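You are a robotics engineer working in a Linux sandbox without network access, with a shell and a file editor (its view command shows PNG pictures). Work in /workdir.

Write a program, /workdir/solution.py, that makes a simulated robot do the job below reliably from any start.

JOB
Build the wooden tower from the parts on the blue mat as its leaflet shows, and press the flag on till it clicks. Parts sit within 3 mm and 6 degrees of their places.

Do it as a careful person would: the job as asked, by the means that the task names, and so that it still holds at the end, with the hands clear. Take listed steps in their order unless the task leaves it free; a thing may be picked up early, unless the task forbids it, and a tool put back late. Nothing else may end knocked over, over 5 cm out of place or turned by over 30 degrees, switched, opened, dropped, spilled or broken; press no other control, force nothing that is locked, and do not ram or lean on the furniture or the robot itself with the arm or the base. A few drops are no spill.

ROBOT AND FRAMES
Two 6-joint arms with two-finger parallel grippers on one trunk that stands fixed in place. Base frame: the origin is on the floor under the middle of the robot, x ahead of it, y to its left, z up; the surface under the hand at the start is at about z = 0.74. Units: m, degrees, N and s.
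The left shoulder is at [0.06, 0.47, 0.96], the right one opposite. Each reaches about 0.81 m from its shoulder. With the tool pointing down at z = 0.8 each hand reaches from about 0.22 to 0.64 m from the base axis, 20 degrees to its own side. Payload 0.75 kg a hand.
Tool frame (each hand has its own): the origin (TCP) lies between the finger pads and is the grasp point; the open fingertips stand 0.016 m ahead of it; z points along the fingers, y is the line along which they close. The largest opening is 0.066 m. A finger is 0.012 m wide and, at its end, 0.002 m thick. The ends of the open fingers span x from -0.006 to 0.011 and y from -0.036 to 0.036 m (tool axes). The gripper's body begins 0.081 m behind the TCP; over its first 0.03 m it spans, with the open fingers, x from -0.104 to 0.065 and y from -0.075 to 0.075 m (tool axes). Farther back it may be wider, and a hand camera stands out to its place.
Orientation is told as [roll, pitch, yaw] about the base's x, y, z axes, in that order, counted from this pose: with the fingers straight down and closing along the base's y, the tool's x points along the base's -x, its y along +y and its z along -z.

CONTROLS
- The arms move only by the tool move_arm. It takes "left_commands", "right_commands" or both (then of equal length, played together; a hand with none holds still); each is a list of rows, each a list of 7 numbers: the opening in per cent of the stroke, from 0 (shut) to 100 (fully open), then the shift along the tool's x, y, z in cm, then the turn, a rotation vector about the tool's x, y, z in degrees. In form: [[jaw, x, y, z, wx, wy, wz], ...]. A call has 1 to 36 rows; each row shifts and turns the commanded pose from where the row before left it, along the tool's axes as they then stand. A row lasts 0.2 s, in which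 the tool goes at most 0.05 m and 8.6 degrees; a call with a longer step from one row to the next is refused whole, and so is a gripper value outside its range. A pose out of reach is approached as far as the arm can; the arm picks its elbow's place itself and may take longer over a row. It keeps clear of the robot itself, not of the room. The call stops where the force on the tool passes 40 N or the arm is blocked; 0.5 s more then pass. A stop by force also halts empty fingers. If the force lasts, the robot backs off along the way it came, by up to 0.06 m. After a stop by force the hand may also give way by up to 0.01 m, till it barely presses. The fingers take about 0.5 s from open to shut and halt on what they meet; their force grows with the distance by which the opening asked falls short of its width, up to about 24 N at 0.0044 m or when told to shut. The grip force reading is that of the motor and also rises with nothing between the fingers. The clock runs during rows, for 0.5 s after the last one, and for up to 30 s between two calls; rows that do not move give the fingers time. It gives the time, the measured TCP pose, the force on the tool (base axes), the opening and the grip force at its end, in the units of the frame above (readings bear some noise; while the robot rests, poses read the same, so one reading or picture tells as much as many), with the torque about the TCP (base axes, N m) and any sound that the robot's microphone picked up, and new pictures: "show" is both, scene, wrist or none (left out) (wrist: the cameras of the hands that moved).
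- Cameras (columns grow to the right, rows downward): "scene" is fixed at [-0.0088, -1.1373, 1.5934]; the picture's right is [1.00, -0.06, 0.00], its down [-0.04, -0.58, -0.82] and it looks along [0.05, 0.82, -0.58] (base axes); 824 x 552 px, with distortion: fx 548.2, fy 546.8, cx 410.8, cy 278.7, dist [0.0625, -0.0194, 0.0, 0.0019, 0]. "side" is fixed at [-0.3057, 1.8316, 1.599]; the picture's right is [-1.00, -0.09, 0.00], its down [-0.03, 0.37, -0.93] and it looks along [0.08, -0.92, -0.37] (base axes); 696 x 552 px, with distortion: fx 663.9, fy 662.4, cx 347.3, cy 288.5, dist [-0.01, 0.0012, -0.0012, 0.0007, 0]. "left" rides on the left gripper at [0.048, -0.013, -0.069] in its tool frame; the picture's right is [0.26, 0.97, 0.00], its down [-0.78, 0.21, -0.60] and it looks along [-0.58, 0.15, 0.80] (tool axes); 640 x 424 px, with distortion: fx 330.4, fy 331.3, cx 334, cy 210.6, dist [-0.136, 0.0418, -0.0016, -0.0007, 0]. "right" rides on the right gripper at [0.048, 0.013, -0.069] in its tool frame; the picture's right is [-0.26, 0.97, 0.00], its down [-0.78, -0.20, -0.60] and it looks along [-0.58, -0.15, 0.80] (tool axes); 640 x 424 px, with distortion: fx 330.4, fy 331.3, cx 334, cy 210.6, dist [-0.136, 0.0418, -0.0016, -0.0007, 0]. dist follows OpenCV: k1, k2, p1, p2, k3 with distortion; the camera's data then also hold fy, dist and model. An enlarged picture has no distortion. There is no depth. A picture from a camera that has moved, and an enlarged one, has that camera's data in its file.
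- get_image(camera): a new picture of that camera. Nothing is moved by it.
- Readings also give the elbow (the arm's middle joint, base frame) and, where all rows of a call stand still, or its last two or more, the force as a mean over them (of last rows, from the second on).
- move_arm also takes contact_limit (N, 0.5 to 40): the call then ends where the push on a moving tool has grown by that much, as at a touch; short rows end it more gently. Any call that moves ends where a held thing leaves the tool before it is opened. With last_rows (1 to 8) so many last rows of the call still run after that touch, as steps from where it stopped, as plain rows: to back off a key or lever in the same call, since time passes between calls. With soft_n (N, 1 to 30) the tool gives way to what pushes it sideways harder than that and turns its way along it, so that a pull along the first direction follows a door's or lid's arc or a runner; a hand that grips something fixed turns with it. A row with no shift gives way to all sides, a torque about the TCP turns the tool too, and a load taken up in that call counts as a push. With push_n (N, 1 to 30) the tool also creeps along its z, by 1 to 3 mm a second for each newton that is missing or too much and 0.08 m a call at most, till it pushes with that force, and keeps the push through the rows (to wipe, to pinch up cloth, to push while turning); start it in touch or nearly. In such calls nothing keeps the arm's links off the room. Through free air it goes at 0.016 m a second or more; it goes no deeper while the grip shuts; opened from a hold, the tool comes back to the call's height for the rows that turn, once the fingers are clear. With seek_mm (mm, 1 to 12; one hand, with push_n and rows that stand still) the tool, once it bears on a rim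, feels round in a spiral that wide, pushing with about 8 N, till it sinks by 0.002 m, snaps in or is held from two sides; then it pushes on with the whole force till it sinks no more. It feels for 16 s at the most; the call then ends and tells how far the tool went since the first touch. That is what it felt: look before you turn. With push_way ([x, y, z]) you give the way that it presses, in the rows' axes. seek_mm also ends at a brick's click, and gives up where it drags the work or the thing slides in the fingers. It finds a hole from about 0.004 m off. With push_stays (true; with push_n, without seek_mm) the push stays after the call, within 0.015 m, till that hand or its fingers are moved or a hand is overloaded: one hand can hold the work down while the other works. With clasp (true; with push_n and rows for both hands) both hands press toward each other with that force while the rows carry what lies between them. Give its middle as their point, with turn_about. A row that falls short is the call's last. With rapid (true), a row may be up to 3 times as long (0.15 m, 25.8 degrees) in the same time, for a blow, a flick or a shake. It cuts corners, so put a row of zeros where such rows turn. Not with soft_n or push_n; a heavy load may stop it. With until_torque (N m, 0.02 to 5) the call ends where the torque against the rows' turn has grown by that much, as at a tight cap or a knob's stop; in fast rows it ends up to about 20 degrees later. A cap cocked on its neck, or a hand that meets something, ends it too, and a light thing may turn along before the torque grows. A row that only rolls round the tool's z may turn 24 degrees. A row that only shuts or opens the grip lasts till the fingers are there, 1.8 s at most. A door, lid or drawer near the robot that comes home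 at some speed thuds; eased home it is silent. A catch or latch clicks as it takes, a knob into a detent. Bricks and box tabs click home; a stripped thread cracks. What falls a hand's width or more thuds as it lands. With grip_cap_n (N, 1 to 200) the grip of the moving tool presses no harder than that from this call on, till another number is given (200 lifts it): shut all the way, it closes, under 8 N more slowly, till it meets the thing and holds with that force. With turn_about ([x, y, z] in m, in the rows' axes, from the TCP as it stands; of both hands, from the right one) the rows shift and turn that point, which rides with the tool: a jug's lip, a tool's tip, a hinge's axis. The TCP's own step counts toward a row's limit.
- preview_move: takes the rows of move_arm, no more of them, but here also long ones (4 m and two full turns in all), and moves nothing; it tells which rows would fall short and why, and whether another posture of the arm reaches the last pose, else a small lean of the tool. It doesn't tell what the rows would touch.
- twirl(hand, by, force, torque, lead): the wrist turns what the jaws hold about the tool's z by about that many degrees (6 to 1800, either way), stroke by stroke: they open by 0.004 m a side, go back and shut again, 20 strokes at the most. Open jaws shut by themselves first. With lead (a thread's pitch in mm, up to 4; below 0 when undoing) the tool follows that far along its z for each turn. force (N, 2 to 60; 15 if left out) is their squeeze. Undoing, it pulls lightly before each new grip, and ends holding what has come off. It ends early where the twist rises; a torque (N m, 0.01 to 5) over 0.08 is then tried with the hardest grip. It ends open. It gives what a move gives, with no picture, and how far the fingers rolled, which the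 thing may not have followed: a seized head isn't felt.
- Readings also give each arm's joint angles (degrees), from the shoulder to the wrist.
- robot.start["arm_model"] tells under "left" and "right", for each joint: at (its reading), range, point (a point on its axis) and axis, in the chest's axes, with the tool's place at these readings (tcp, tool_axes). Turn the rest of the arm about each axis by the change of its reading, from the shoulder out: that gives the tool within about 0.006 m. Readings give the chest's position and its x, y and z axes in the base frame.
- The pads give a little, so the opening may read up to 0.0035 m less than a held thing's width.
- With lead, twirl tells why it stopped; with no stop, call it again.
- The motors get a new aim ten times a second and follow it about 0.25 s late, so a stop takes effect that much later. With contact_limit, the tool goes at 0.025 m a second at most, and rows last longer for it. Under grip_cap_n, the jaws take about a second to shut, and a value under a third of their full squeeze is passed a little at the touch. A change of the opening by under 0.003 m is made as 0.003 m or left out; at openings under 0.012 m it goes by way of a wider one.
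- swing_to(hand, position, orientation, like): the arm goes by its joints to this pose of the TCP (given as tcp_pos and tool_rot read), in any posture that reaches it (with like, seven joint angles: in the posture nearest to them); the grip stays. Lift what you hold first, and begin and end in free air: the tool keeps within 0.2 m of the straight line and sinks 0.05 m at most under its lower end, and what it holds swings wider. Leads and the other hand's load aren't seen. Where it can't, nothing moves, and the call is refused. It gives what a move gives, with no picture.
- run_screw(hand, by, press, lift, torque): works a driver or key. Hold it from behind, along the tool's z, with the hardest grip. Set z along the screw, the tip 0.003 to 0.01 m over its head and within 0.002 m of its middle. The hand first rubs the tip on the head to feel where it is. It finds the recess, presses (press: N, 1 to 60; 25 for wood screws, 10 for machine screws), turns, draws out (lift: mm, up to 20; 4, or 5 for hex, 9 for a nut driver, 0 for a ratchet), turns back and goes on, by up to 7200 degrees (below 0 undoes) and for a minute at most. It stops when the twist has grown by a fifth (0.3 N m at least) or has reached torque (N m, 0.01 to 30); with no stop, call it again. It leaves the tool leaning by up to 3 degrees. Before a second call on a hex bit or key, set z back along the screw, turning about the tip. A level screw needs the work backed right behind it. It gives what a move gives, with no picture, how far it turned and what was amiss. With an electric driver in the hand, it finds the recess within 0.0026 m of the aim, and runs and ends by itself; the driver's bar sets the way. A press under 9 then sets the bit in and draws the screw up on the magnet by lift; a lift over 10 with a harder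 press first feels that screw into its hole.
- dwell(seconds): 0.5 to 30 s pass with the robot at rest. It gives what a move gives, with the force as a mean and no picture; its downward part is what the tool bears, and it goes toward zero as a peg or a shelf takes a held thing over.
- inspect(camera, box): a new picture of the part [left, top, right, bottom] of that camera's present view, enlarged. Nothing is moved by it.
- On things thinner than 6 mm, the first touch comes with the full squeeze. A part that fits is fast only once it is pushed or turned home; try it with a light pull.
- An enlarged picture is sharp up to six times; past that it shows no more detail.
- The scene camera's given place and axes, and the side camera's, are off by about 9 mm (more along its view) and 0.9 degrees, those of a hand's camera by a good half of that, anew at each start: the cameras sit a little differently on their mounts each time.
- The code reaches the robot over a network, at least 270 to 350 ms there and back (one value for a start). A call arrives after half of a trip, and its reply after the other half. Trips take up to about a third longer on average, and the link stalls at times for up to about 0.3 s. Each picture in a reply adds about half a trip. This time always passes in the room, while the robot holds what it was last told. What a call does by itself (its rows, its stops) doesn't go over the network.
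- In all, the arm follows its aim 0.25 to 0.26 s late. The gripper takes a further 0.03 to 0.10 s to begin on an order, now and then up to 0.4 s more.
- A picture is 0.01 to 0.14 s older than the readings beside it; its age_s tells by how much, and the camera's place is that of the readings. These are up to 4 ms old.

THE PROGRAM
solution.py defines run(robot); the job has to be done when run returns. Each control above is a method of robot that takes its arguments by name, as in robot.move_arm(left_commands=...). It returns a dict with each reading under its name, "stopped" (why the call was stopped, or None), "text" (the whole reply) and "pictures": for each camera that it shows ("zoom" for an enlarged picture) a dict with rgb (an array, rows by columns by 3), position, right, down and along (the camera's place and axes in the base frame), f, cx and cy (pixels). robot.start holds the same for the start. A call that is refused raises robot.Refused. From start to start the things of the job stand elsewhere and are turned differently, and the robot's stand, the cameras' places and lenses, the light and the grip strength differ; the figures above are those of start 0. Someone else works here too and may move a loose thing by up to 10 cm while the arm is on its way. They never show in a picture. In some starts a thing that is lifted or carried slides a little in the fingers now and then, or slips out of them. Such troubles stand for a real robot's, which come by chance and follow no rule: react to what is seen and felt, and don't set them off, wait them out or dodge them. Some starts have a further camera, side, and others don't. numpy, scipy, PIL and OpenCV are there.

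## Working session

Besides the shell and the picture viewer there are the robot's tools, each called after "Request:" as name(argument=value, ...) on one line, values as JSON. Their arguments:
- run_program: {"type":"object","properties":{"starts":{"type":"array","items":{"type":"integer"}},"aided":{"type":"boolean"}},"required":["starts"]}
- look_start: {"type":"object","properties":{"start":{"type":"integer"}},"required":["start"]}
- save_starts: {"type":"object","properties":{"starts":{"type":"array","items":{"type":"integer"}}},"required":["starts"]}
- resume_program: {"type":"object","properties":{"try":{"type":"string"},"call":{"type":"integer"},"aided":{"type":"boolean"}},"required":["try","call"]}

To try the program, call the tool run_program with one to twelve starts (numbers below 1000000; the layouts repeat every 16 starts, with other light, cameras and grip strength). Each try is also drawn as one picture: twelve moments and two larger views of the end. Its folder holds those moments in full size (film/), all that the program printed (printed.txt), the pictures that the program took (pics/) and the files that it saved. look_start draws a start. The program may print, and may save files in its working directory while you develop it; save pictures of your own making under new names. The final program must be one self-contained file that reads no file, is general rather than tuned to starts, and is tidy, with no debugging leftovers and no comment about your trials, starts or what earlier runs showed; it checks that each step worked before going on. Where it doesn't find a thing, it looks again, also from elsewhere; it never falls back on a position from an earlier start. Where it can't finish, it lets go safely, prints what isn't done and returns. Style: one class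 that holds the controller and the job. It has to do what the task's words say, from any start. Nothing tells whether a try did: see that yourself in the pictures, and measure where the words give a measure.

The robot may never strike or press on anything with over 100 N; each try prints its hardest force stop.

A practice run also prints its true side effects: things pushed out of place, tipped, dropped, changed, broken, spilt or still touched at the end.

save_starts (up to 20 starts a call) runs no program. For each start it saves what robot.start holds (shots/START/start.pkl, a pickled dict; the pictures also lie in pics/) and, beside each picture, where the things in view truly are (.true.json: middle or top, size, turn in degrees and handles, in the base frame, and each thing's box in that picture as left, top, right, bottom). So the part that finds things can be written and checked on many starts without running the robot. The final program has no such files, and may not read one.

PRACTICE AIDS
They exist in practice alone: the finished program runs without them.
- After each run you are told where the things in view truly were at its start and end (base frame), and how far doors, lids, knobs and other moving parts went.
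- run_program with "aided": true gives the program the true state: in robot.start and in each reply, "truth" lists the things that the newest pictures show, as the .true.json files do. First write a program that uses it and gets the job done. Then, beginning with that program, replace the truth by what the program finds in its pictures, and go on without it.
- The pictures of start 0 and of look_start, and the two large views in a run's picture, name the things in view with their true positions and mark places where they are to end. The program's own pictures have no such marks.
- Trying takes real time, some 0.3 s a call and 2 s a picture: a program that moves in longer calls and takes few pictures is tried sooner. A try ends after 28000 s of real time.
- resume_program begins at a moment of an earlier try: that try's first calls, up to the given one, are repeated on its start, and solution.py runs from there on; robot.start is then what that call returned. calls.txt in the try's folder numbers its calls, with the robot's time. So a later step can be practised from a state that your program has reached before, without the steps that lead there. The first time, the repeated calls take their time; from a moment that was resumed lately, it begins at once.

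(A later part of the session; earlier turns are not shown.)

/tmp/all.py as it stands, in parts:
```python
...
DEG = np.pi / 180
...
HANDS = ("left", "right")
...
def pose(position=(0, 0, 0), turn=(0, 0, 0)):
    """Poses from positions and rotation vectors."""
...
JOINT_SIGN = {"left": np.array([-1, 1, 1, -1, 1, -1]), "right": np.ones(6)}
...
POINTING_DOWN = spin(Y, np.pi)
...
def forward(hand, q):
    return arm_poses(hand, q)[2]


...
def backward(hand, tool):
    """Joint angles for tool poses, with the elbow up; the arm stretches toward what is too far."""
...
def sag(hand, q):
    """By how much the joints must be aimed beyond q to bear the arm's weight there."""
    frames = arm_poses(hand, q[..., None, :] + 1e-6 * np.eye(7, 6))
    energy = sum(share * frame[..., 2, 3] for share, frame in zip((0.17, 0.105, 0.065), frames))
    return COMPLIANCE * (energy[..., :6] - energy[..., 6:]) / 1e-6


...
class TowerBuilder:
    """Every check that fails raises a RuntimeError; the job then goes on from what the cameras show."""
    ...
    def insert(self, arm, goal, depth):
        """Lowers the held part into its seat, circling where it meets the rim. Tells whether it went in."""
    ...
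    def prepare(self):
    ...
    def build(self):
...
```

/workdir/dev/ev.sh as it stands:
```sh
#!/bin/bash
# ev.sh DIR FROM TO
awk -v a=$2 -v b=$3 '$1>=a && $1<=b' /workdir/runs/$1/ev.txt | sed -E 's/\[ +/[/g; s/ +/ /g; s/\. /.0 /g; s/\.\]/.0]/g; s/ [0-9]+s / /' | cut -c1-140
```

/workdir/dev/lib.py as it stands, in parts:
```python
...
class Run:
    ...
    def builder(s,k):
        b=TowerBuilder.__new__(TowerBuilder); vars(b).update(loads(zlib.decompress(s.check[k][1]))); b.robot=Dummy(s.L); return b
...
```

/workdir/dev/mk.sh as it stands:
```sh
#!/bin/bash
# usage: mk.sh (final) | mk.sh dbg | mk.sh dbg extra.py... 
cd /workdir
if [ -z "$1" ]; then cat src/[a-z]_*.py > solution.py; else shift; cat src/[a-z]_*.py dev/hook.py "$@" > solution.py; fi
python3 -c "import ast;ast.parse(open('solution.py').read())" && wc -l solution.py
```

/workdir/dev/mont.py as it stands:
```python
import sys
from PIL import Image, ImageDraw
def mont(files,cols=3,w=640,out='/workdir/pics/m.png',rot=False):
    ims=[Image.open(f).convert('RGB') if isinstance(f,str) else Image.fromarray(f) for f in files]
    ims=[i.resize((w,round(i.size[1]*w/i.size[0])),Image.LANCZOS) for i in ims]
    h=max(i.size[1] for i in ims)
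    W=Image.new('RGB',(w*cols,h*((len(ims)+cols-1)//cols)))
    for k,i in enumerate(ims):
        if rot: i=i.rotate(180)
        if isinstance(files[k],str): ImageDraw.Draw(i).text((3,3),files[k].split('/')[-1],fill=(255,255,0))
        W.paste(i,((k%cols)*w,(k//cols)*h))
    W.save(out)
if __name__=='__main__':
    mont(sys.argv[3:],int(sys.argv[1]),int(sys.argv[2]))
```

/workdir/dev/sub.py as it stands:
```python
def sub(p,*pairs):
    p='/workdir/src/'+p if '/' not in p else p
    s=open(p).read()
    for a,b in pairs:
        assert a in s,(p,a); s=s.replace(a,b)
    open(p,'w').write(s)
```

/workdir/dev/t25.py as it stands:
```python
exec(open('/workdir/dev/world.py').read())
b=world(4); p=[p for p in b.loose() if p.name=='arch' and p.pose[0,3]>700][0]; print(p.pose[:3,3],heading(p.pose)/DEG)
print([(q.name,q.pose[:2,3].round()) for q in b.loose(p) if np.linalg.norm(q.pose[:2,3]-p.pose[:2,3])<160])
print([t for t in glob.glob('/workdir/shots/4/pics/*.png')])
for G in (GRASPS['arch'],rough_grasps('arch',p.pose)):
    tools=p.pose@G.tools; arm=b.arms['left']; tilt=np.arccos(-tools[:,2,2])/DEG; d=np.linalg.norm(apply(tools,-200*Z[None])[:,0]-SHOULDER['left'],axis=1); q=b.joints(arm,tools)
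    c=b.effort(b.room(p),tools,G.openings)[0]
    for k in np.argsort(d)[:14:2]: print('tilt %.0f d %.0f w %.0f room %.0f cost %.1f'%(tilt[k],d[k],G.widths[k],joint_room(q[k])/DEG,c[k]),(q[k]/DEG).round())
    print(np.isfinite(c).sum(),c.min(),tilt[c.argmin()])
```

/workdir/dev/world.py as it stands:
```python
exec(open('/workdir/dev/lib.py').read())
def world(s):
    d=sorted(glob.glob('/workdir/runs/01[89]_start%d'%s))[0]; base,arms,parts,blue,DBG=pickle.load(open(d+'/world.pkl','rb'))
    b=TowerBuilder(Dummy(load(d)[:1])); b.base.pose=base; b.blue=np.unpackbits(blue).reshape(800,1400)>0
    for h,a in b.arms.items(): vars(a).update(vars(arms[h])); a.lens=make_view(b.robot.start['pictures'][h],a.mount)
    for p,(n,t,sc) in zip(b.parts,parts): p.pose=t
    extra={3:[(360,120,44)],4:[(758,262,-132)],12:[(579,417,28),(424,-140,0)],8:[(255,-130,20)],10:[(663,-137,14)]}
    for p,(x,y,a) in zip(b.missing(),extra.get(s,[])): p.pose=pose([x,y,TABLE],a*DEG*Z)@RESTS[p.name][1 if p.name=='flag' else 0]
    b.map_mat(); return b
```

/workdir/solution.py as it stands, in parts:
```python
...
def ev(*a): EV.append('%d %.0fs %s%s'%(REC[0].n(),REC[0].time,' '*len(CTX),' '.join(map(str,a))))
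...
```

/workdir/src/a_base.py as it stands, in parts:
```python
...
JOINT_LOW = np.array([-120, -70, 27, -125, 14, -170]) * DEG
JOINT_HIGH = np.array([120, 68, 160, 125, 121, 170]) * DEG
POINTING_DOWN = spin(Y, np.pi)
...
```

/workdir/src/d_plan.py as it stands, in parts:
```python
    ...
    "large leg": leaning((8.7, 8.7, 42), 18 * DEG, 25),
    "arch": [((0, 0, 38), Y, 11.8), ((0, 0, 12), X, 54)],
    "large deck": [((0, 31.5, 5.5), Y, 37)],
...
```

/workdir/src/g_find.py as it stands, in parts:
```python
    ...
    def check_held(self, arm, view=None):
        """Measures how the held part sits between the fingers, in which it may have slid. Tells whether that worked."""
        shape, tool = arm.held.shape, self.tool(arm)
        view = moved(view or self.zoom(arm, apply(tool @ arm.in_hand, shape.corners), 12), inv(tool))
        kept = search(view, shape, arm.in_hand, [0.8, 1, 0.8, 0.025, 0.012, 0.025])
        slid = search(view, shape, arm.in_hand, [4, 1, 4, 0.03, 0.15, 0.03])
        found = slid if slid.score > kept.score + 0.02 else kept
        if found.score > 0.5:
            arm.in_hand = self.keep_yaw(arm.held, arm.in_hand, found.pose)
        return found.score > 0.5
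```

View /workdir/pics/m.png

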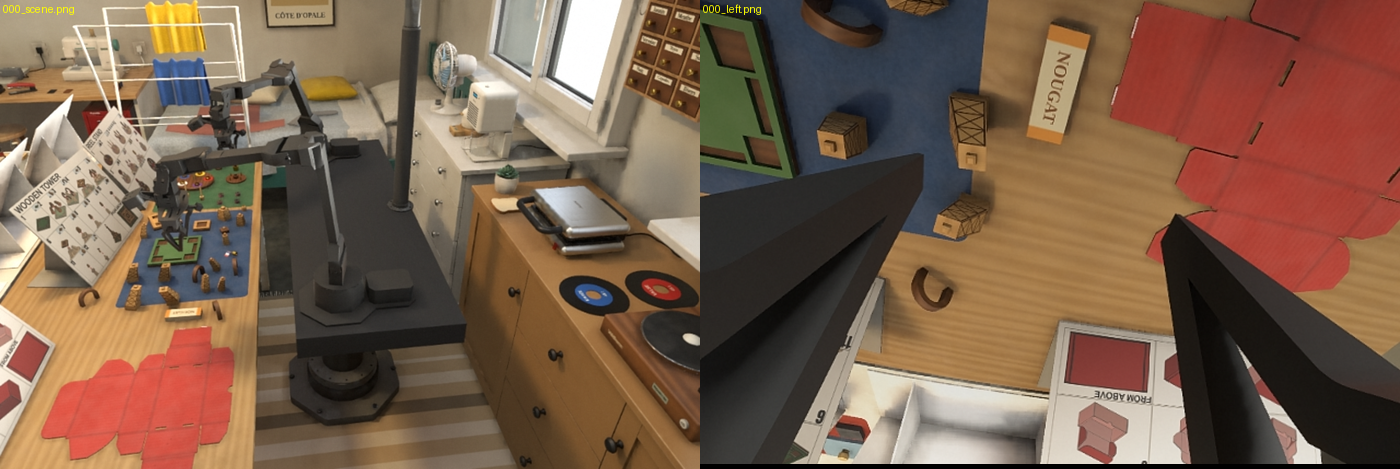

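```bash
cd /workdir && python3 - <<'E'
import sys; sys.path.insert(0,'/workdir/dev')
from sub import sub
sub('d_plan.py',('"arch": [((0, 0, 38), Y, 11.8), ((0, 0, 12), X, 54)],','"arch": [((0, 0, 38), Y, 11.8), ((0, 0, 12), X, 54), ((21.7, 0, 19), X, 9.8), ((20, 0, 26), (0.92, 0, 0.39), 9.4)],'))
sub('a_base.py',("[120, 68, 160","[120, 70, 160"))
sub('g_find.py',("kept.score + 0.02","kept.score + 0.055"))
sub('dev/world.py',("(758,262,-132)","(754,269,-132)"))
E
sed -i 's/if p.opening>p.width+11/&/' dev/t21.py; python3 dev/t25.py; python3 dev/t21.py 4 0
```

```text
[754. 269. 740.] -132.0
[('large leg', array([632., 300.])), ('large leg', array([662., 167.]))]
['/workdir/shots/4/pics/000_scene.png', '/workdir/shots/4/pics/000_left.png', '/workdir/shots/4/pics/000_right.png', '/workdir/shots/4/pics/000_side.png']
tilt 80 d 554 w 10 room -3 cost inf [  -7.   73.   59. -127.   46.  -39.]
tilt 84 d 560 w 9 room -4 cost inf [  -6.   74.   56. -124.   50.  115.]
tilt 93 d 562 w 9 room -13 cost inf [  -7.   78.   55. -138.   57.  126.]
tilt 78 d 563 w 9 room -2 cost inf [  -6.   72.   55. -125.   39.  159.]
tilt 74 d 564 w 9 room -2 cost inf [  -5.   72.   54. -107.   45.  -80.]
tilt 78 d 565 w 9 room -4 cost inf [  -5.   74.   54. -125.   40.  -21.]
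tilt 74 d 566 w 9 room -1 cost inf [  -5.   71.   53. -106.   45.   99.]
0 inf 179.99999914622634
tilt 74 d 527 w 9 room -42 cost inf [-18.  64.  71. 167.  32. 163.]
tilt 65 d 529 w 9 room -53 cost inf [-17.  62.  70. 178.  19. -26.]
tilt 84 d 531 w 9 room -37 cost inf [-20.  68.  69. 162.  45. 167.]
tilt 74 d 533 w 9 room -20 cost inf [ -11.   66.   68. -145.   35.  -52.]
tilt 84 d 533 w 9 room -36 cost inf [-20.  70.  68. 161.  45. -13.]
tilt 80 d 535 w 10 room -28 cost inf [-22.  69.  67. 153.  42.  16.]
tilt 93 d 540 w 9 room -45 cost inf [ -14.   74.   65. -170.   55.  148.]
0 inf 179.99999914622634
4 [370.  40.] 25 21s ns:L0>(400,210) ff:L0>(490,269) bb:L9 ll:L18 ll:L18 ll:L17 ll:L25 aa:L0 aa:L0 aa:L0 [inf] [10] ROUGH aa:L50>(340,220) aa:L0 ld:R20 sl:L14 sl:L16 sl:L15 [13] sl:R42>(334,-169) sl:R15 sd:R10 ws:R20 ms:R20 ns:L9 cc:R30 dd:R30 ff:L40
0 [370.   0.] 29 27s ll:L19>(284,-155) ll:L19>(556,78) sl:L15>(359,115) sl:R14>(305,-238) ms:R0>(430,-250) ns:R0>(480,-300) cc:R0>(480,-240) bb:R9 ll:R18 ll:L17 ll:L18 ll:L17 aa:L0 aa:R0 aa:L0 aa:L9 ld:R0 sl:R15 sl:R16 sl:L16 sl:L15 sd:R10 ws:R9 ms:R9 ns:R20 cc:R20 dd:R19 [11] ff:R0>(408,-204) ff:R40
```

```bash
cd /workdir && cat > src/z_run.py <<'E'

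    def clear_hands(self):
        """Sets down what is still held, and parks both arms."""
        for arm in self.arms.values():
            for action in (self.put_aside, self.let_go, self.park):
                try:
                    if arm.held or action == self.park and not arm.parked:
                        action(arm)
                except (RuntimeError, LookupError, self.robot.Refused) as trouble:
                    print(f"While clearing the {arm.hand} hand:", trouble)

    def work(self):
        """Does the job. Where it cannot be finished, lets go safely and tells what is left."""
        try:
            self.prepare()
            self.build()
        except (RuntimeError, LookupError, self.robot.Refused) as trouble:
            print("Stopped:", trouble)
        self.clear_hands()
        left = [part.name for part in self.parts if part.seat is None]
        print("Not in the tower: " + ", ".join(left) if left else "The tower is built and the flag has clicked home.")


def run(robot):
    TowerBuilder(robot).work()
E
cat > dev/smoke.py <<'E'
# smoke.py RUN CHECKPOINT: mock robot, vision stubbed; catches coding errors only
exec(open('/workdir/dev/lib.py').read())
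R=Run(sys.argv[1]); b0=R.builder(int(sys.argv[2])); L0=R.L[0][2]
for p in L0['pictures'].values(): p['rgb']=cv2.imdecode(p['rgb'],1)
class Mock:
    class Refused(Exception): pass
    start=L0; n=0
    def __init__(s): s.T={h:forward(h,a.aim) for h,a in b0.arms.items()}; s.w={h:66. for h in HANDS}
    def reading(s):
        r=dict(stopped=None,text='',pictures={})
        for h in HANDS:
            q=backward(h,s.T[h]); q=q-sag(h,q)-b.arms[h].bias; t=forward(h,q)
            r.update({h+'_tcp_pos':t[:3,3]/1e3,h+'_tool_rot':Rotation.from_matrix((t@POINTING_DOWN)[:3,:3]).as_euler('xyz',degrees=True),h+'_joint angles':np.insert(q*JOINT_SIGN[h]/DEG,2,0),h+'_width':s.w[h]/1e3,h+'_wrist_force':[0,0,0]})
        return r
    def move_arm(s,**k):
        s.n+=1
        for h in HANDS:
            for row in k.get(h+'_commands',[]):
                assert np.linalg.norm(row[1:4])<5 and np.linalg.norm(row[4:])<8.6 and 0<=row[0]<=100
                s.T[h]=s.T[h]@pose(np.array(row[1:4])*10,np.array(row[4:])*DEG); s.w[h]=row[0]*.661 if row[0] else W[0]
        r=s.reading()
        if sys._getframe(2).f_code.co_name=='press': r['heard']='snap'
        return r
    def inspect(s,camera,box): return {'pictures':{'zoom':{k:v for k,v in L0['pictures'][camera].items() if k!='dist'}}}
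    def get_image(s,camera): return {'pictures':L0['pictures']}
def search(view,shape,guess,*a,**k): return Record(pose=guess,score=.8,seen=.8)
fit=search; W=[0]; _pick=TowerBuilder.pick
def pick(s,p): W[0]=p.width; print(p.part.name,end=', ',flush=True); _pick(s,p)
TowerBuilder.pick=pick; TowerBuilder.prepare=lambda s:0
m=Mock(); b=TowerBuilder(m); old={id(p):p for p in b0.parts}
for k,v in vars(b0).items():
    if k!='robot' and k not in('parts','arms','base'): setattr(b,k,v)
for x,y in zip([b.base,*b.parts,*b.arms.values()],[b0.base,*b0.parts,*b0.arms.values()]): vars(x).update(vars(y))
for a in b.arms.values(): a.friction*=0
b.work(); print(m.n)
E
time python3 dev/smoke.py 20.2 0
```

```text
arch, arch, base, large leg, large leg, large leg, large leg, arch, arch, arch, Setback: the arch does not go in
arch, arch, large deck, small leg, Setback: the small leg does not go in
small leg, small leg, small leg, Setback: the small leg does not go in
small leg, small leg, Setback: the small leg does not go in
small leg, Setback: the small leg does not go in
small leg, small deck, wide shaft, Setback: the wide shaft does not go in
wide shaft, Setback: the wide shaft does not go in
wide shaft, middle shaft, narrow shaft, cabin, dome, Setback: the dome does not go in
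dome, flag, The tower is built and the flag has clicked home.
802
real	0m44.784s
user	0m44.540s
sys	0m0.351s
```

```bash
cd /workdir
mkdir -p keep; dev/mk.sh; cp solution.py keep/v1.py; dev/mk.sh dbg
```

```text
1489 solution.py
1578 solution.py
```

Request:
run_program(starts=[17,19,20,21,22,24,27,29,30,31], aided=true)

```text
start 17: the program ran to its end; ended at 885 s after 240 calls; force stops 0; side effects: none; picture: runs/021_start17/film.png
truly, at the start (base frame, m): tower base middle [0.559, -0.019, 0.747], turned -164.0 degrees; large tower leg middle [0.63, 0.134, 0.773], turned -94.0 degrees; large tower leg middle [0.564, 0.212, 0.773], turned 23.0 degrees; large tower leg middle [0.516, 0.128, 0.773], turned -88.0 degrees; large tower leg middle [0.497, 0.249, 0.773], turned -177.0 degrees; tower arch middle [0.653, 0.314, 0.762], turned 77.0 degrees; tower arch middle [0.588, 0.288, 0.762], turned -149.0 degrees; tower arch middle [0.429, -0.029, 0.762], turned -94.0 degrees; tower arch middle [0.412, 0.247, 0.762], turned 5.0 degrees; large tower deck middle [0.586, -0.209, 0.746], turned -173.0 degrees; small tower leg middle [0.333, 0.216, 0.766], turned 100.0 degrees; small tower leg middle [0.301, 0.172, 0.766], turned -174.0 degrees; small tower leg middle [0.36, -0.174, 0.766], turned -55.0 degrees; small tower leg middle [0.348, 0.108, 0.766], turned 115.0 degrees; small tower deck middle [0.461, -0.248, 0.746], turned 101.0 degrees; wide tower shaft middle [0.278, -0.221, 0.765], turned -100.0 degrees
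truly, at the end (base frame, m): tower base middle [0.375, -0.004, 0.747], turned 179.0 degrees; large tower leg middle [0.63, 0.134, 0.773], turned -94.0 degrees; large tower leg middle [0.564, 0.212, 0.773], turned 23.0 degrees; large tower leg middle [0.516, 0.128, 0.773], turned -88.0 degrees; large tower leg middle [0.562, 0.304, 0.756], turned -110.0 degrees; tower arch middle [0.689, 0.319, 0.746], turned 70.0 degrees; tower arch middle [0.678, 0.3, 0.753], turned -91.0 degrees; tower arch middle [0.289, -0.153, 0.762], turned 99.0 degrees; tower arch middle [0.412, 0.247, 0.762], turned 5.0 degrees; large tower deck middle [0.586, -0.209, 0.746], turned -173.0 degrees; small tower leg middle [0.333, 0.216, 0.766], turned 100.0 degrees; small tower leg middle [0.301, 0.172, 0.766], turned -174.0 degrees; small tower leg middle [0.36, -0.174, 0.766], turned -55.0 degrees; small tower leg middle [0.348, 0.108, 0.766], turned 115.0 degrees; small tower deck middle [0.461, -0.248, 0.746], turned 101.0 degrees; wide tower shaft middle [0.278, -0.221, 0.765], turned -100.0 degrees
Setback: stopped in row 8 (left hand): the held thing left the tool; the commanded pose is now the measured one
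Stopped: a large leg is nowhere to be seen
Not in the tower: large leg, large leg, large leg, large leg, arch, arch, arch, arch, large deck, small leg, small leg, small leg, small leg, small deck, wide shaft, middle shaft, narrow shaft, cabin, dome, flag
real 1327 s, 241 calls

start 19: the program ran to its end; ended at 729 s after 284 calls; force stops 0; side effects: none; picture: runs/021_start19/film.png
truly, at the start (base frame, m): tower base middle [0.483, -0.171, 0.747], turned -92.0 degrees; large tower leg middle [0.635, -0.125, 0.773], turned -121.0 degrees; large tower leg middle [0.608, 0.058, 0.773], turned -4.0 degrees; large tower leg middle [0.566, -0.039, 0.773], turned -57.0 degrees; large tower leg middle [0.541, 0.114, 0.773], turned 168.0 degrees; tower arch middle [0.496, -0.011, 0.762], turned -88.0 degrees; tower arch middle [0.442, 0.06, 0.762], turned -101.0 degrees; tower arch middle [0.359, 0.114, 0.762], turned -137.0 degrees; tower arch middle [0.349, 0.215, 0.762], turned 50.0 degrees; large tower deck middle [0.611, -0.381, 0.746], turned -49.0 degrees; small tower leg middle [0.42, 0.119, 0.766], turned 173.0 degrees; small tower leg middle [0.361, -0.033, 0.766], turned 131.0 degrees; small tower leg middle [0.426, -0.022, 0.766], turned 44.0 degrees; small tower leg middle [0.316, -0.14, 0.766], turned -95.0 degrees; small tower deck middle [0.457, -0.337, 0.746], turned -86.0 degrees; wide tower shaft middle [0.353, -0.205, 0.765], turned 91.0 degrees
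truly, at the end (base frame, m): tower base middle [0.372, -0.009, 0.747], turned -92.0 degrees; large tower leg middle [0.415, -0.054, 0.781], turned -92.0 degrees; large tower leg middle [0.33, 0.036, 0.781], turned 88.0 degrees; large tower leg middle [0.637, -0.012, 0.756], turned -96.0 degrees; large tower leg middle [0.327, -0.052, 0.781], turned 178.0 degrees; tower arch middle [0.333, -0.336, 0.762], turned 60.0 degrees; tower arch middle [0.529, 0.05, 0.762], turned -20.0 degrees; tower arch middle [0.359, 0.114, 0.762], turned -137.0 degrees; tower arch middle [0.349, 0.215, 0.762], turned 50.0 degrees; large tower deck middle [0.611, -0.381, 0.746], turned -49.0 degrees; small tower leg middle [0.42, 0.119, 0.766], turned 173.0 degrees; small tower leg middle [0.403, -0.397, 0.766], turned 159.0 degrees; small tower leg middle [0.333, -0.267, 0.766], turned -120.0 degrees; small tower leg middle [0.382, -0.347, 0.766], turned 160.0 degrees; small tower deck middle [0.457, -0.337, 0.746], turned -86.0 degrees; wide tower shaft middle [0.512, -0.398, 0.765], turned 139.0 degrees
Setback: the large leg is not where it was
, self.base.pose @ seats)
  File "solution.py", line 1199, in plan_carry
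    best = self.plan([part], stops[::3], rough_grasps(part.name, part.pose))
  File "solution.py", line 1181, in plan
    onward = (pause + to_go.min(0)).min((1, 2), keepdims=True) + STOP_EFFORT
                      ~~~~~~~~~^^^
    return umr_minimum(a, axis, None, out, keepdims, initial, where)
ValueError: zero-size array to reduction operation minimum which has no identity

real 988 s, 285 calls

start 20: the program ran to its end; ended at 662 s after 293 calls; force stops 0; side effects: none; picture: runs/021_start20/film.png
truly, at the start (base frame, m): tower base middle [0.55, 0.045, 0.747], turned -90.0 degrees; large tower leg middle [0.651, 0.18, 0.773], turned -79.0 degrees; large tower leg middle [0.622, 0.306, 0.773], turned -12.0 degrees; large tower leg middle [0.557, 0.19, 0.773], turned -91.0 degrees; large tower leg middle [0.525, 0.307, 0.773], turned -177.0 degrees; tower arch middle [0.351, 0.174, 0.762], turned -86.0 degrees; tower arch middle [0.39, 0.375, 0.762], turned 110.0 degrees; tower arch middle [0.754, 0.269, 0.762], turned -132.0 degrees; tower arch middle [0.46, 0.196, 0.762], turned -113.0 degrees; large tower deck middle [0.619, -0.168, 0.746], turned -68.0 degrees; small tower leg middle [0.384, 0.267, 0.766], turned -88.0 degrees; small tower leg middle [0.413, 0.164, 0.766], turned 174.0 degrees; small tower leg middle [0.432, 0.26, 0.766], turned 31.0 degrees; small tower leg middle [0.67, -0.069, 0.766], turned 10.0 degrees; small tower deck middle [0.484, -0.108, 0.746], turned 1.0 degrees; wide tower shaft middle [0.409, -0.157, 0.765], turned 52.0 degrees
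truly, at the end (base frame, m): tower base middle [0.368, 0.047, 0.747], turned -88.0 degrees; large tower leg middle [0.413, 0.004, 0.781], turned -88.0 degrees; large tower leg middle [0.411, 0.093, 0.781], turned 2.0 degrees; large tower leg middle [0.323, 0.09, 0.781], turned 91.0 degrees; large tower leg middle [0.325, 0.002, 0.781], turned -178.0 degrees; tower arch middle [0.367, 0.107, 0.769], turned -179.0 degrees; tower arch middle [0.428, 0.049, 0.769], turned -88.0 degrees; tower arch middle [0.754, 0.269, 0.762], turned -132.0 degrees; tower arch middle [0.308, 0.045, 0.769], turned 92.0 degrees; large tower deck middle [0.619, -0.168, 0.746], turned -68.0 degrees; small tower leg middle [0.384, 0.267, 0.766], turned -88.0 degrees; small tower leg middle [0.413, 0.164, 0.766], turned 174.0 degrees; small tower leg middle [0.432, 0.26, 0.766], turned 31.0 degrees; small tower leg middle [0.67, -0.069, 0.766], turned 10.0 degrees; small tower deck middle [0.484, -0.108, 0.746], turned 1.0 degrees; wide tower shaft middle [0.409, -0.157, 0.765], turned 52.0 degrees
Stopped: there is no way to carry the arch
Not in the tower: arch, large deck, small leg, small leg, small leg, small leg, small deck, wide shaft, middle shaft, narrow shaft, cabin, dome, flag
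real 929 s, 294 calls

start 21: the program ran to its end; ended at 1674 s after 672 calls; force stops 1, the hardest at 40 N; side effects: none; picture: runs/021_start21/film.png
truly, at the start (base frame, m): tower base middle [0.545, -0.047, 0.747], turned -94.0 degrees; large tower leg middle [0.611, 0.089, 0.773], turned -87.0 degrees; large tower leg middle [0.633, 0.157, 0.773], turned 4.0 degrees; large tower leg middle [0.545, 0.097, 0.773], turned -75.0 degrees; large tower leg middle [0.553, 0.192, 0.773], turned 161.0 degrees; tower arch middle [0.349, 0.248, 0.762], turned -169.0 degrees; tower arch middle [0.362, 0.138, 0.762], turned -20.0 degrees; tower arch middle [0.452, 0.081, 0.762], turned 103.0 degrees; tower arch middle [0.323, 0.06, 0.762], turned 61.0 degrees; large tower deck middle [0.605, -0.223, 0.746], turned -93.0 degrees; small tower leg middle [0.396, -0.039, 0.766], turned 65.0 degrees; small tower leg middle [0.378, -0.276, 0.766], turned -118.0 degrees; small tower leg middle [0.366, 0.199, 0.766], turned 9.0 degrees; small tower leg middle [0.325, -0.082, 0.766], turned -132.0 degrees; small tower deck middle [0.408, -0.151, 0.746], turned -7.0 degrees; wide tower shaft middle [0.514, -0.341, 0.765], turned -118.0 degrees
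truly, at the end (base frame, m): tower base middle [0.388, 0.017, 0.747], turned -93.0 degrees; large tower leg middle [0.43, -0.029, 0.781], turned -94.0 degrees; large tower leg middle [0.347, 0.063, 0.781], turned 87.0 degrees; large tower leg middle [0.435, 0.059, 0.781], turned -3.0 degrees; large tower leg middle [0.316, -0.069, 0.762], turned 137.0 degrees; tower arch middle [0.448, 0.014, 0.769], turned -93.0 degrees; tower arch middle [0.392, 0.077, 0.769], turned 177.0 degrees; tower arch middle [0.385, -0.043, 0.769], turned 177.0 degrees; tower arch middle [0.328, 0.02, 0.769], turned -92.0 degrees; large tower deck middle [0.389, 0.017, 0.814], turned -93.0 degrees; small tower leg middle [0.366, 0.043, 0.841], turned 87.0 degrees; small tower leg middle [0.412, -0.007, 0.841], turned -93.0 degrees; small tower leg middle [0.364, -0.005, 0.841], turned 177.0 degrees; small tower leg middle [0.414, 0.04, 0.841], turned -3.0 degrees; small tower deck middle [0.39, 0.018, 0.867], turned 87.0 degrees; wide tower shaft middle [0.39, 0.018, 0.893], turned -93.0 degrees
Setback: the tower is not where it was
Setback: the tower is not where it was
Setback: stopped in row 5 (right hand): the force on the tool passed its limit at 40 N (the readings are from after the stop); the commanded pose is now the measured one
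Setback: the dome is not where it was
Setback: the fingers have missed the dome
Setback: the dome is not where it was
Setback: the fingers have missed the dome
Setback: the fingers have missed the dome
Setback: the fingers have missed the dome
Setback: the fingers have missed the dome
Setback: the fingers have missed the dome
Stopped: the fingers have missed the dome
Not in the tower: dome, flag
real 2014 s, 673 calls

start 22: the program ran to its end; ended at 635 s after 155 calls; force stops 0; side effects: none; picture: runs/021_start22/film.png
truly, at the start (base frame, m): tower base middle [0.55, -0.055, 0.747], turned -90.0 degrees; large tower leg middle [0.605, 0.091, 0.773], turned -84.0 degrees; large tower leg middle [0.713, 0.155, 0.773], turned -26.0 degrees; large tower leg middle [0.51, 0.094, 0.773], turned -84.0 degrees; large tower leg middle [0.504, 0.168, 0.773], turned -176.0 degrees; tower arch middle [0.316, -0.226, 0.762], turned -109.0 degrees; tower arch middle [0.33, -0.168, 0.762], turned 164.0 degrees; tower arch middle [0.381, 0.162, 0.762], turned 45.0 degrees; tower arch middle [0.354, 0.238, 0.762], turned -24.0 degrees; large tower deck middle [0.533, -0.274, 0.746], turned -93.0 degrees; small tower leg middle [0.6, 0.291, 0.766], turned 60.0 degrees; small tower leg middle [0.443, 0.196, 0.766], turned 110.0 degrees; small tower leg middle [0.416, -0.068, 0.766], turned 65.0 degrees; small tower leg middle [0.413, 0.012, 0.766], turned -119.0 degrees; small tower deck middle [0.422, -0.215, 0.746], turned 68.0 degrees; wide tower shaft middle [0.508, -0.365, 0.765], turned -62.0 degrees
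truly, at the end (base frame, m): tower base middle [0.55, -0.055, 0.747], turned -90.0 degrees; large tower leg middle [0.605, 0.091, 0.773], turned -84.0 degrees; large tower leg middle [0.713, 0.155, 0.773], turned -26.0 degrees; large tower leg middle [0.51, 0.094, 0.773], turned -84.0 degrees; large tower leg middle [0.504, 0.168, 0.773], turned -176.0 degrees; tower arch middle [0.316, -0.226, 0.762], turned -109.0 degrees; tower arch middle [0.33, -0.168, 0.762], turned 164.0 degrees; tower arch middle [0.381, 0.162, 0.762], turned 45.0 degrees; tower arch middle [0.354, 0.238, 0.762], turned -24.0 degrees; large tower deck middle [0.533, -0.274, 0.746], turned -93.0 degrees; small tower leg middle [0.6, 0.291, 0.766], turned 60.0 degrees; small tower leg middle [0.443, 0.196, 0.766], turned 110.0 degrees; small tower leg middle [0.416, -0.068, 0.766], turned 65.0 degrees; small tower leg middle [0.413, 0.012, 0.766], turned -119.0 degrees; small tower deck middle [0.422, -0.215, 0.746], turned 68.0 degrees; wide tower shaft middle [0.508, -0.365, 0.765], turned -62.0 degrees
Stopped: a large leg is nowhere to be seen
Not in the tower: large leg, large leg, large leg, large leg, arch, arch, arch, arch, large deck, small leg, small leg, small leg, small leg, small deck, wide shaft, middle shaft, narrow shaft, cabin, dome, flag
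real 1083 s, 156 calls

start 24: the program ran to its end; ended at 1639 s after 662 calls; force stops 0; side effects: none; picture: runs/021_start24/film.png
truly, at the start (base frame, m): tower base middle [0.517, -0.092, 0.747], turned -94.0 degrees; large tower leg middle [0.615, 0.031, 0.773], turned -98.0 degrees; large tower leg middle [0.583, 0.12, 0.773], turned 5.0 degrees; large tower leg middle [0.49, 0.042, 0.773], turned -71.0 degrees; large tower leg middle [0.517, 0.136, 0.773], turned 177.0 degrees; tower arch middle [0.428, 0.087, 0.762], turned 109.0 degrees; tower arch middle [0.57, 0.199, 0.762], turned -130.0 degrees; tower arch middle [0.286, 0.052, 0.762], turned 32.0 degrees; tower arch middle [0.403, -0.009, 0.762], turned -83.0 degrees; large tower deck middle [0.543, -0.354, 0.746], turned 8.0 degrees; small tower leg middle [0.346, 0.21, 0.766], turned -16.0 degrees; small tower leg middle [0.359, -0.001, 0.766], turned -33.0 degrees; small tower leg middle [0.29, 0.142, 0.766], turned 56.0 degrees; small tower leg middle [0.292, -0.037, 0.766], turned -84.0 degrees; small tower deck middle [0.532, -0.234, 0.746], turned -62.0 degrees; wide tower shaft middle [0.329, -0.368, 0.765], turned -149.0 degrees
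truly, at the end (base frame, m): tower base middle [0.422, 0.02, 0.747], turned -91.0 degrees; large tower leg middle [0.465, -0.025, 0.781], turned -92.0 degrees; large tower leg middle [0.467, 0.063, 0.781], turned -1.0 degrees; large tower leg middle [0.379, 0.065, 0.781], turned 89.0 degrees; large tower leg middle [0.377, -0.023, 0.781], turned 179.0 degrees; tower arch middle [0.362, 0.021, 0.769], turned 89.0 degrees; tower arch middle [0.482, 0.018, 0.769], turned 89.0 degrees; tower arch middle [0.423, 0.08, 0.769], turned -1.0 degrees; tower arch middle [0.421, -0.04, 0.769], turned 179.0 degrees; large tower deck middle [0.423, 0.02, 0.814], turned 89.0 degrees; small tower leg middle [0.398, -0.003, 0.841], turned 179.0 degrees; small tower leg middle [0.447, -0.004, 0.841], turned -91.0 degrees; small tower leg middle [0.448, 0.044, 0.841], turned -1.0 degrees; small tower leg middle [0.4, 0.045, 0.841], turned 89.0 degrees; small tower deck middle [0.424, 0.021, 0.867], turned 89.0 degrees; wide tower shaft middle [0.424, 0.022, 0.893], turned 89.0 degrees
Setback: the large leg is not where it was
Setback: the arch has not stayed in its seat
Setback: the arch has not stayed in its seat
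The tower is built and the flag has clicked home.
real 2052 s, 663 calls

start 27: the program ran to its end; ended at 1989 s after 782 calls; force stops 1, the hardest at 59 N; side effects: none; picture: runs/021_start27/film.png
truly, at the start (base frame, m): tower base middle [0.546, -0.053, 0.747], turned 93.0 degrees; large tower leg middle [0.636, 0.077, 0.773], turned -82.0 degrees; large tower leg middle [0.624, 0.166, 0.773], turned 0.0 degrees; large tower leg middle [0.491, 0.07, 0.773], turned -97.0 degrees; large tower leg middle [0.561, 0.166, 0.773], turned 175.0 degrees; tower arch middle [0.367, 0.243, 0.762], turned -168.0 degrees; tower arch middle [0.623, 0.261, 0.762], turned -78.0 degrees; tower arch middle [0.339, 0.117, 0.762], turned 23.0 degrees; tower arch middle [0.345, 0.178, 0.762], turned 99.0 degrees; large tower deck middle [0.605, -0.24, 0.746], turned -89.0 degrees; small tower leg middle [0.482, 0.196, 0.766], turned -23.0 degrees; small tower leg middle [0.4, -0.044, 0.766], turned 29.0 degrees; small tower leg middle [0.416, 0.184, 0.766], turned 163.0 degrees; small tower leg middle [0.411, -0.159, 0.766], turned -64.0 degrees; small tower deck middle [0.333, -0.312, 0.746], turned -84.0 degrees; wide tower shaft middle [0.454, -0.254, 0.765], turned -23.0 degrees
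truly, at the end (base frame, m): tower base middle [0.383, 0.01, 0.747], turned 88.0 degrees; large tower leg middle [0.426, -0.035, 0.781], turned -92.0 degrees; large tower leg middle [0.429, 0.053, 0.781], turned -2.0 degrees; large tower leg middle [0.337, -0.032, 0.781], turned 178.0 degrees; large tower leg middle [0.341, 0.056, 0.781], turned 88.0 degrees; tower arch middle [0.385, 0.07, 0.769], turned -2.0 degrees; tower arch middle [0.443, 0.007, 0.769], turned -92.0 degrees; tower arch middle [0.38, -0.05, 0.769], turned -2.0 degrees; tower arch middle [0.323, 0.012, 0.769], turned 88.0 degrees; large tower deck middle [0.383, 0.01, 0.814], turned -2.0 degrees; small tower leg middle [0.406, -0.015, 0.841], turned -92.0 degrees; small tower leg middle [0.408, 0.033, 0.841], turned -2.0 degrees; small tower leg middle [0.358, -0.013, 0.841], turned 178.0 degrees; small tower leg middle [0.36, 0.035, 0.841], turned 88.0 degrees; small tower deck middle [0.382, 0.01, 0.867], turned 178.0 degrees; wide tower shaft middle [0.383, 0.01, 0.893], turned -93.0 degrees
Setback: the base is not where it was
Setback: the dome does not go in
Setback: the dome's hole does not show
Setback: the tower is not where it was
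Setback: the tower is not where it was
Setback: the tower is not where it was
Setback: stopped in row 1 (right hand): the force on the tool passed its limit at 59 N (the readings are from after the stop); the commanded pose is now the measured one
Setback: the dome is not where it was
Setback: the dome is not where it was
Setback: the fingers have missed the dome
Setback: the dome is not where it was
Stopped: the dome is not where it was
Not in the tower: dome, flag
real 2440 s, 783 calls

start 29: the program ran to its end; ended at 1890 s after 777 calls; force stops 0; side effects: none; picture: runs/021_start29/film.png
truly, at the start (base frame, m): tower base middle [0.564, -0.006, 0.747], turned -84.0 degrees; large tower leg middle [0.622, 0.144, 0.773], turned -91.0 degrees; large tower leg middle [0.583, 0.249, 0.773], turned -5.0 degrees; large tower leg middle [0.461, 0.147, 0.773], turned -92.0 degrees; large tower leg middle [0.477, 0.234, 0.773], turned 152.0 degrees; tower arch middle [0.386, 0.035, 0.762], turned -94.0 degrees; tower arch middle [0.295, 0.202, 0.762], turned 170.0 degrees; tower arch middle [0.559, -0.119, 0.762], turned 11.0 degrees; tower arch middle [0.313, 0.321, 0.762], turned 166.0 degrees; large tower deck middle [0.589, -0.231, 0.746], turned 8.0 degrees; small tower leg middle [0.302, 0.039, 0.766], turned -131.0 degrees; small tower leg middle [0.347, -0.016, 0.766], turned -167.0 degrees; small tower leg middle [0.374, 0.133, 0.766], turned 156.0 degrees; small tower leg middle [0.28, -0.047, 0.766], turned -124.0 degrees; small tower deck middle [0.455, -0.199, 0.746], turned -110.0 degrees; wide tower shaft middle [0.35, -0.109, 0.765], turned -174.0 degrees
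truly, at the end (base frame, m): tower base middle [0.388, 0.02, 0.747], turned -91.0 degrees; large tower leg middle [0.431, -0.026, 0.781], turned -92.0 degrees; large tower leg middle [0.434, 0.063, 0.781], turned -1.0 degrees; large tower leg middle [0.346, 0.065, 0.781], turned 89.0 degrees; large tower leg middle [0.344, -0.023, 0.781], turned 179.0 degrees; tower arch middle [0.39, 0.079, 0.769], turned -2.0 degrees; tower arch middle [0.328, 0.021, 0.769], turned 89.0 degrees; tower arch middle [0.387, -0.04, 0.769], turned -1.0 degrees; tower arch middle [0.448, 0.019, 0.769], turned -92.0 degrees; large tower deck middle [0.389, 0.02, 0.814], turned 89.0 degrees; small tower leg middle [0.413, -0.005, 0.841], turned -92.0 degrees; small tower leg middle [0.364, -0.004, 0.841], turned 179.0 degrees; small tower leg middle [0.414, 0.044, 0.841], turned -1.0 degrees; small tower leg middle [0.365, 0.045, 0.841], turned 88.0 degrees; small tower deck middle [0.389, 0.02, 0.867], turned -91.0 degrees; wide tower shaft middle [0.39, 0.02, 0.893], turned 179.0 degrees
Setback: the middle shaft is not where it was
Setback: stopped in row 9 (right hand): the held thing left the tool; the commanded pose is now the measured one
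Setback: the small leg does not go in
Setback: stopped in row 8 (right hand): the held thing left the tool; the commanded pose is now the measured one
The tower is built and the flag has clicked home.
real 2387 s, 778 calls

start 30: the program ran to its end; ended at 1457 s after 634 calls; force stops 0; side effects: none; picture: runs/021_start30/film.png
truly, at the start (base frame, m): tower base middle [0.587, -0.015, 0.747], turned -87.0 degrees; large tower leg middle [0.662, 0.142, 0.773], turned -85.0 degrees; large tower leg middle [0.612, 0.235, 0.773], turned -4.0 degrees; large tower leg middle [0.507, 0.114, 0.773], turned -84.0 degrees; large tower leg middle [0.518, 0.186, 0.773], turned 165.0 degrees; tower arch middle [0.289, 0.184, 0.762], turned -97.0 degrees; tower arch middle [0.441, 0.241, 0.762], turned -83.0 degrees; tower arch middle [0.455, 0.131, 0.762], turned -74.0 degrees; tower arch middle [0.443, -0.099, 0.762], turned -105.0 degrees; large tower deck middle [0.619, -0.196, 0.746], turned 173.0 degrees; small tower leg middle [0.355, 0.253, 0.766], turned 138.0 degrees; small tower leg middle [0.357, 0.183, 0.766], turned -24.0 degrees; small tower leg middle [0.381, 0.052, 0.766], turned 84.0 degrees; small tower leg middle [0.453, 0.016, 0.766], turned 171.0 degrees; small tower deck middle [0.504, -0.234, 0.746], turned 163.0 degrees; wide tower shaft middle [0.338, -0.13, 0.765], turned -122.0 degrees
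truly, at the end (base frame, m): tower base middle [0.373, -0.006, 0.747], turned -91.0 degrees; large tower leg middle [0.416, -0.05, 0.781], turned -91.0 degrees; large tower leg middle [0.418, 0.038, 0.781], turned -1.0 degrees; large tower leg middle [0.328, -0.049, 0.781], turned 179.0 degrees; large tower leg middle [0.33, 0.039, 0.781], turned 89.0 degrees; tower arch middle [0.313, -0.005, 0.769], turned -92.0 degrees; tower arch middle [0.374, 0.054, 0.769], turned -1.0 degrees; tower arch middle [0.433, -0.007, 0.769], turned -91.0 degrees; tower arch middle [0.372, -0.066, 0.769], turned -1.0 degrees; large tower deck middle [0.373, -0.006, 0.814], turned 179.0 degrees; small tower leg middle [0.397, 0.018, 0.841], turned -1.0 degrees; small tower leg middle [0.349, 0.019, 0.841], turned 89.0 degrees; small tower leg middle [0.397, -0.03, 0.841], turned -91.0 degrees; small tower leg middle [0.348, -0.029, 0.841], turned 179.0 degrees; small tower deck middle [0.373, -0.005, 0.867], turned 179.0 degrees; wide tower shaft middle [0.373, -0.005, 0.893], turned 179.0 degrees
Setback: the large deck is not where it was
Setback: the dome's hole does not show
The tower is built and the flag has clicked home.
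real 1877 s, 635 calls

start 31: the program ran to its end; ended at 592 s after 240 calls; force stops 0; side effects: none; picture: runs/021_start31/film.png
truly, at the start (base frame, m): tower base middle [0.549, -0.047, 0.747], turned -86.0 degrees; large tower leg middle [0.596, 0.077, 0.773], turned -86.0 degrees; large tower leg middle [0.656, 0.079, 0.773], turned -2.0 degrees; large tower leg middle [0.477, 0.108, 0.773], turned -82.0 degrees; large tower leg middle [0.613, 0.164, 0.773], turned 177.0 degrees; tower arch middle [0.309, -0.06, 0.762], turned -107.0 degrees; tower arch middle [0.663, -0.101, 0.762], turned 103.0 degrees; tower arch middle [0.389, 0.191, 0.762], turned -53.0 degrees; tower arch middle [0.544, 0.135, 0.762], turned 96.0 degrees; large tower deck middle [0.614, -0.238, 0.746], turned 75.0 degrees; small tower leg middle [0.484, 0.223, 0.766], turned -77.0 degrees; small tower leg middle [0.313, 0.126, 0.766], turned -10.0 degrees; small tower leg middle [0.428, -0.118, 0.766], turned 45.0 degrees; small tower leg middle [0.376, -0.069, 0.766], turned 74.0 degrees; small tower deck middle [0.439, -0.219, 0.746], turned -88.0 degrees; wide tower shaft middle [0.4, 0.061, 0.765], turned -75.0 degrees
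truly, at the end (base frame, m): tower base middle [0.376, -0.007, 0.747], turned -91.0 degrees; large tower leg middle [0.419, -0.052, 0.781], turned -91.0 degrees; large tower leg middle [0.665, 0.042, 0.756], turned -18.0 degrees; large tower leg middle [0.331, -0.05, 0.781], turned 179.0 degrees; large tower leg middle [0.332, 0.038, 0.781], turned 89.0 degrees; tower arch middle [0.418, -0.3, 0.762], turned -161.0 degrees; tower arch middle [0.663, -0.101, 0.762], turned 103.0 degrees; tower arch middle [0.389, 0.191, 0.762], turned -53.0 degrees; tower arch middle [0.544, 0.135, 0.762], turned 96.0 degrees; large tower deck middle [0.614, -0.238, 0.746], turned 75.0 degrees; small tower leg middle [0.484, 0.223, 0.766], turned -77.0 degrees; small tower leg middle [0.313, 0.126, 0.766], turned -10.0 degrees; small tower leg middle [0.329, -0.131, 0.766], turned 60.0 degrees; small tower leg middle [0.327, -0.223, 0.766], turned -100.0 degrees; small tower deck middle [0.439, -0.219, 0.746], turned -88.0 degrees; wide tower shaft middle [0.448, 0.171, 0.765], turned -170.0 degrees
Setback: the fingers have missed the large leg
Setback: the large leg is not where it was
, self.base.pose @ seats)
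  File "solution.py", line 1199, in plan_carry
    best = self.plan([part], stops[::3], rough_grasps(part.name, part.pose))
  File "solution.py", line 1181, in plan
    onward = (pause + to_go.min(0)).min((1, 2), keepdims=True) + STOP_EFFORT
                      ~~~~~~~~~^^^
    return umr_minimum(a, axis, None, out, keepdims, initial, where)
ValueError: zero-size array to reduction operation minimum which has no identity

real 871 s, 241 calls
```

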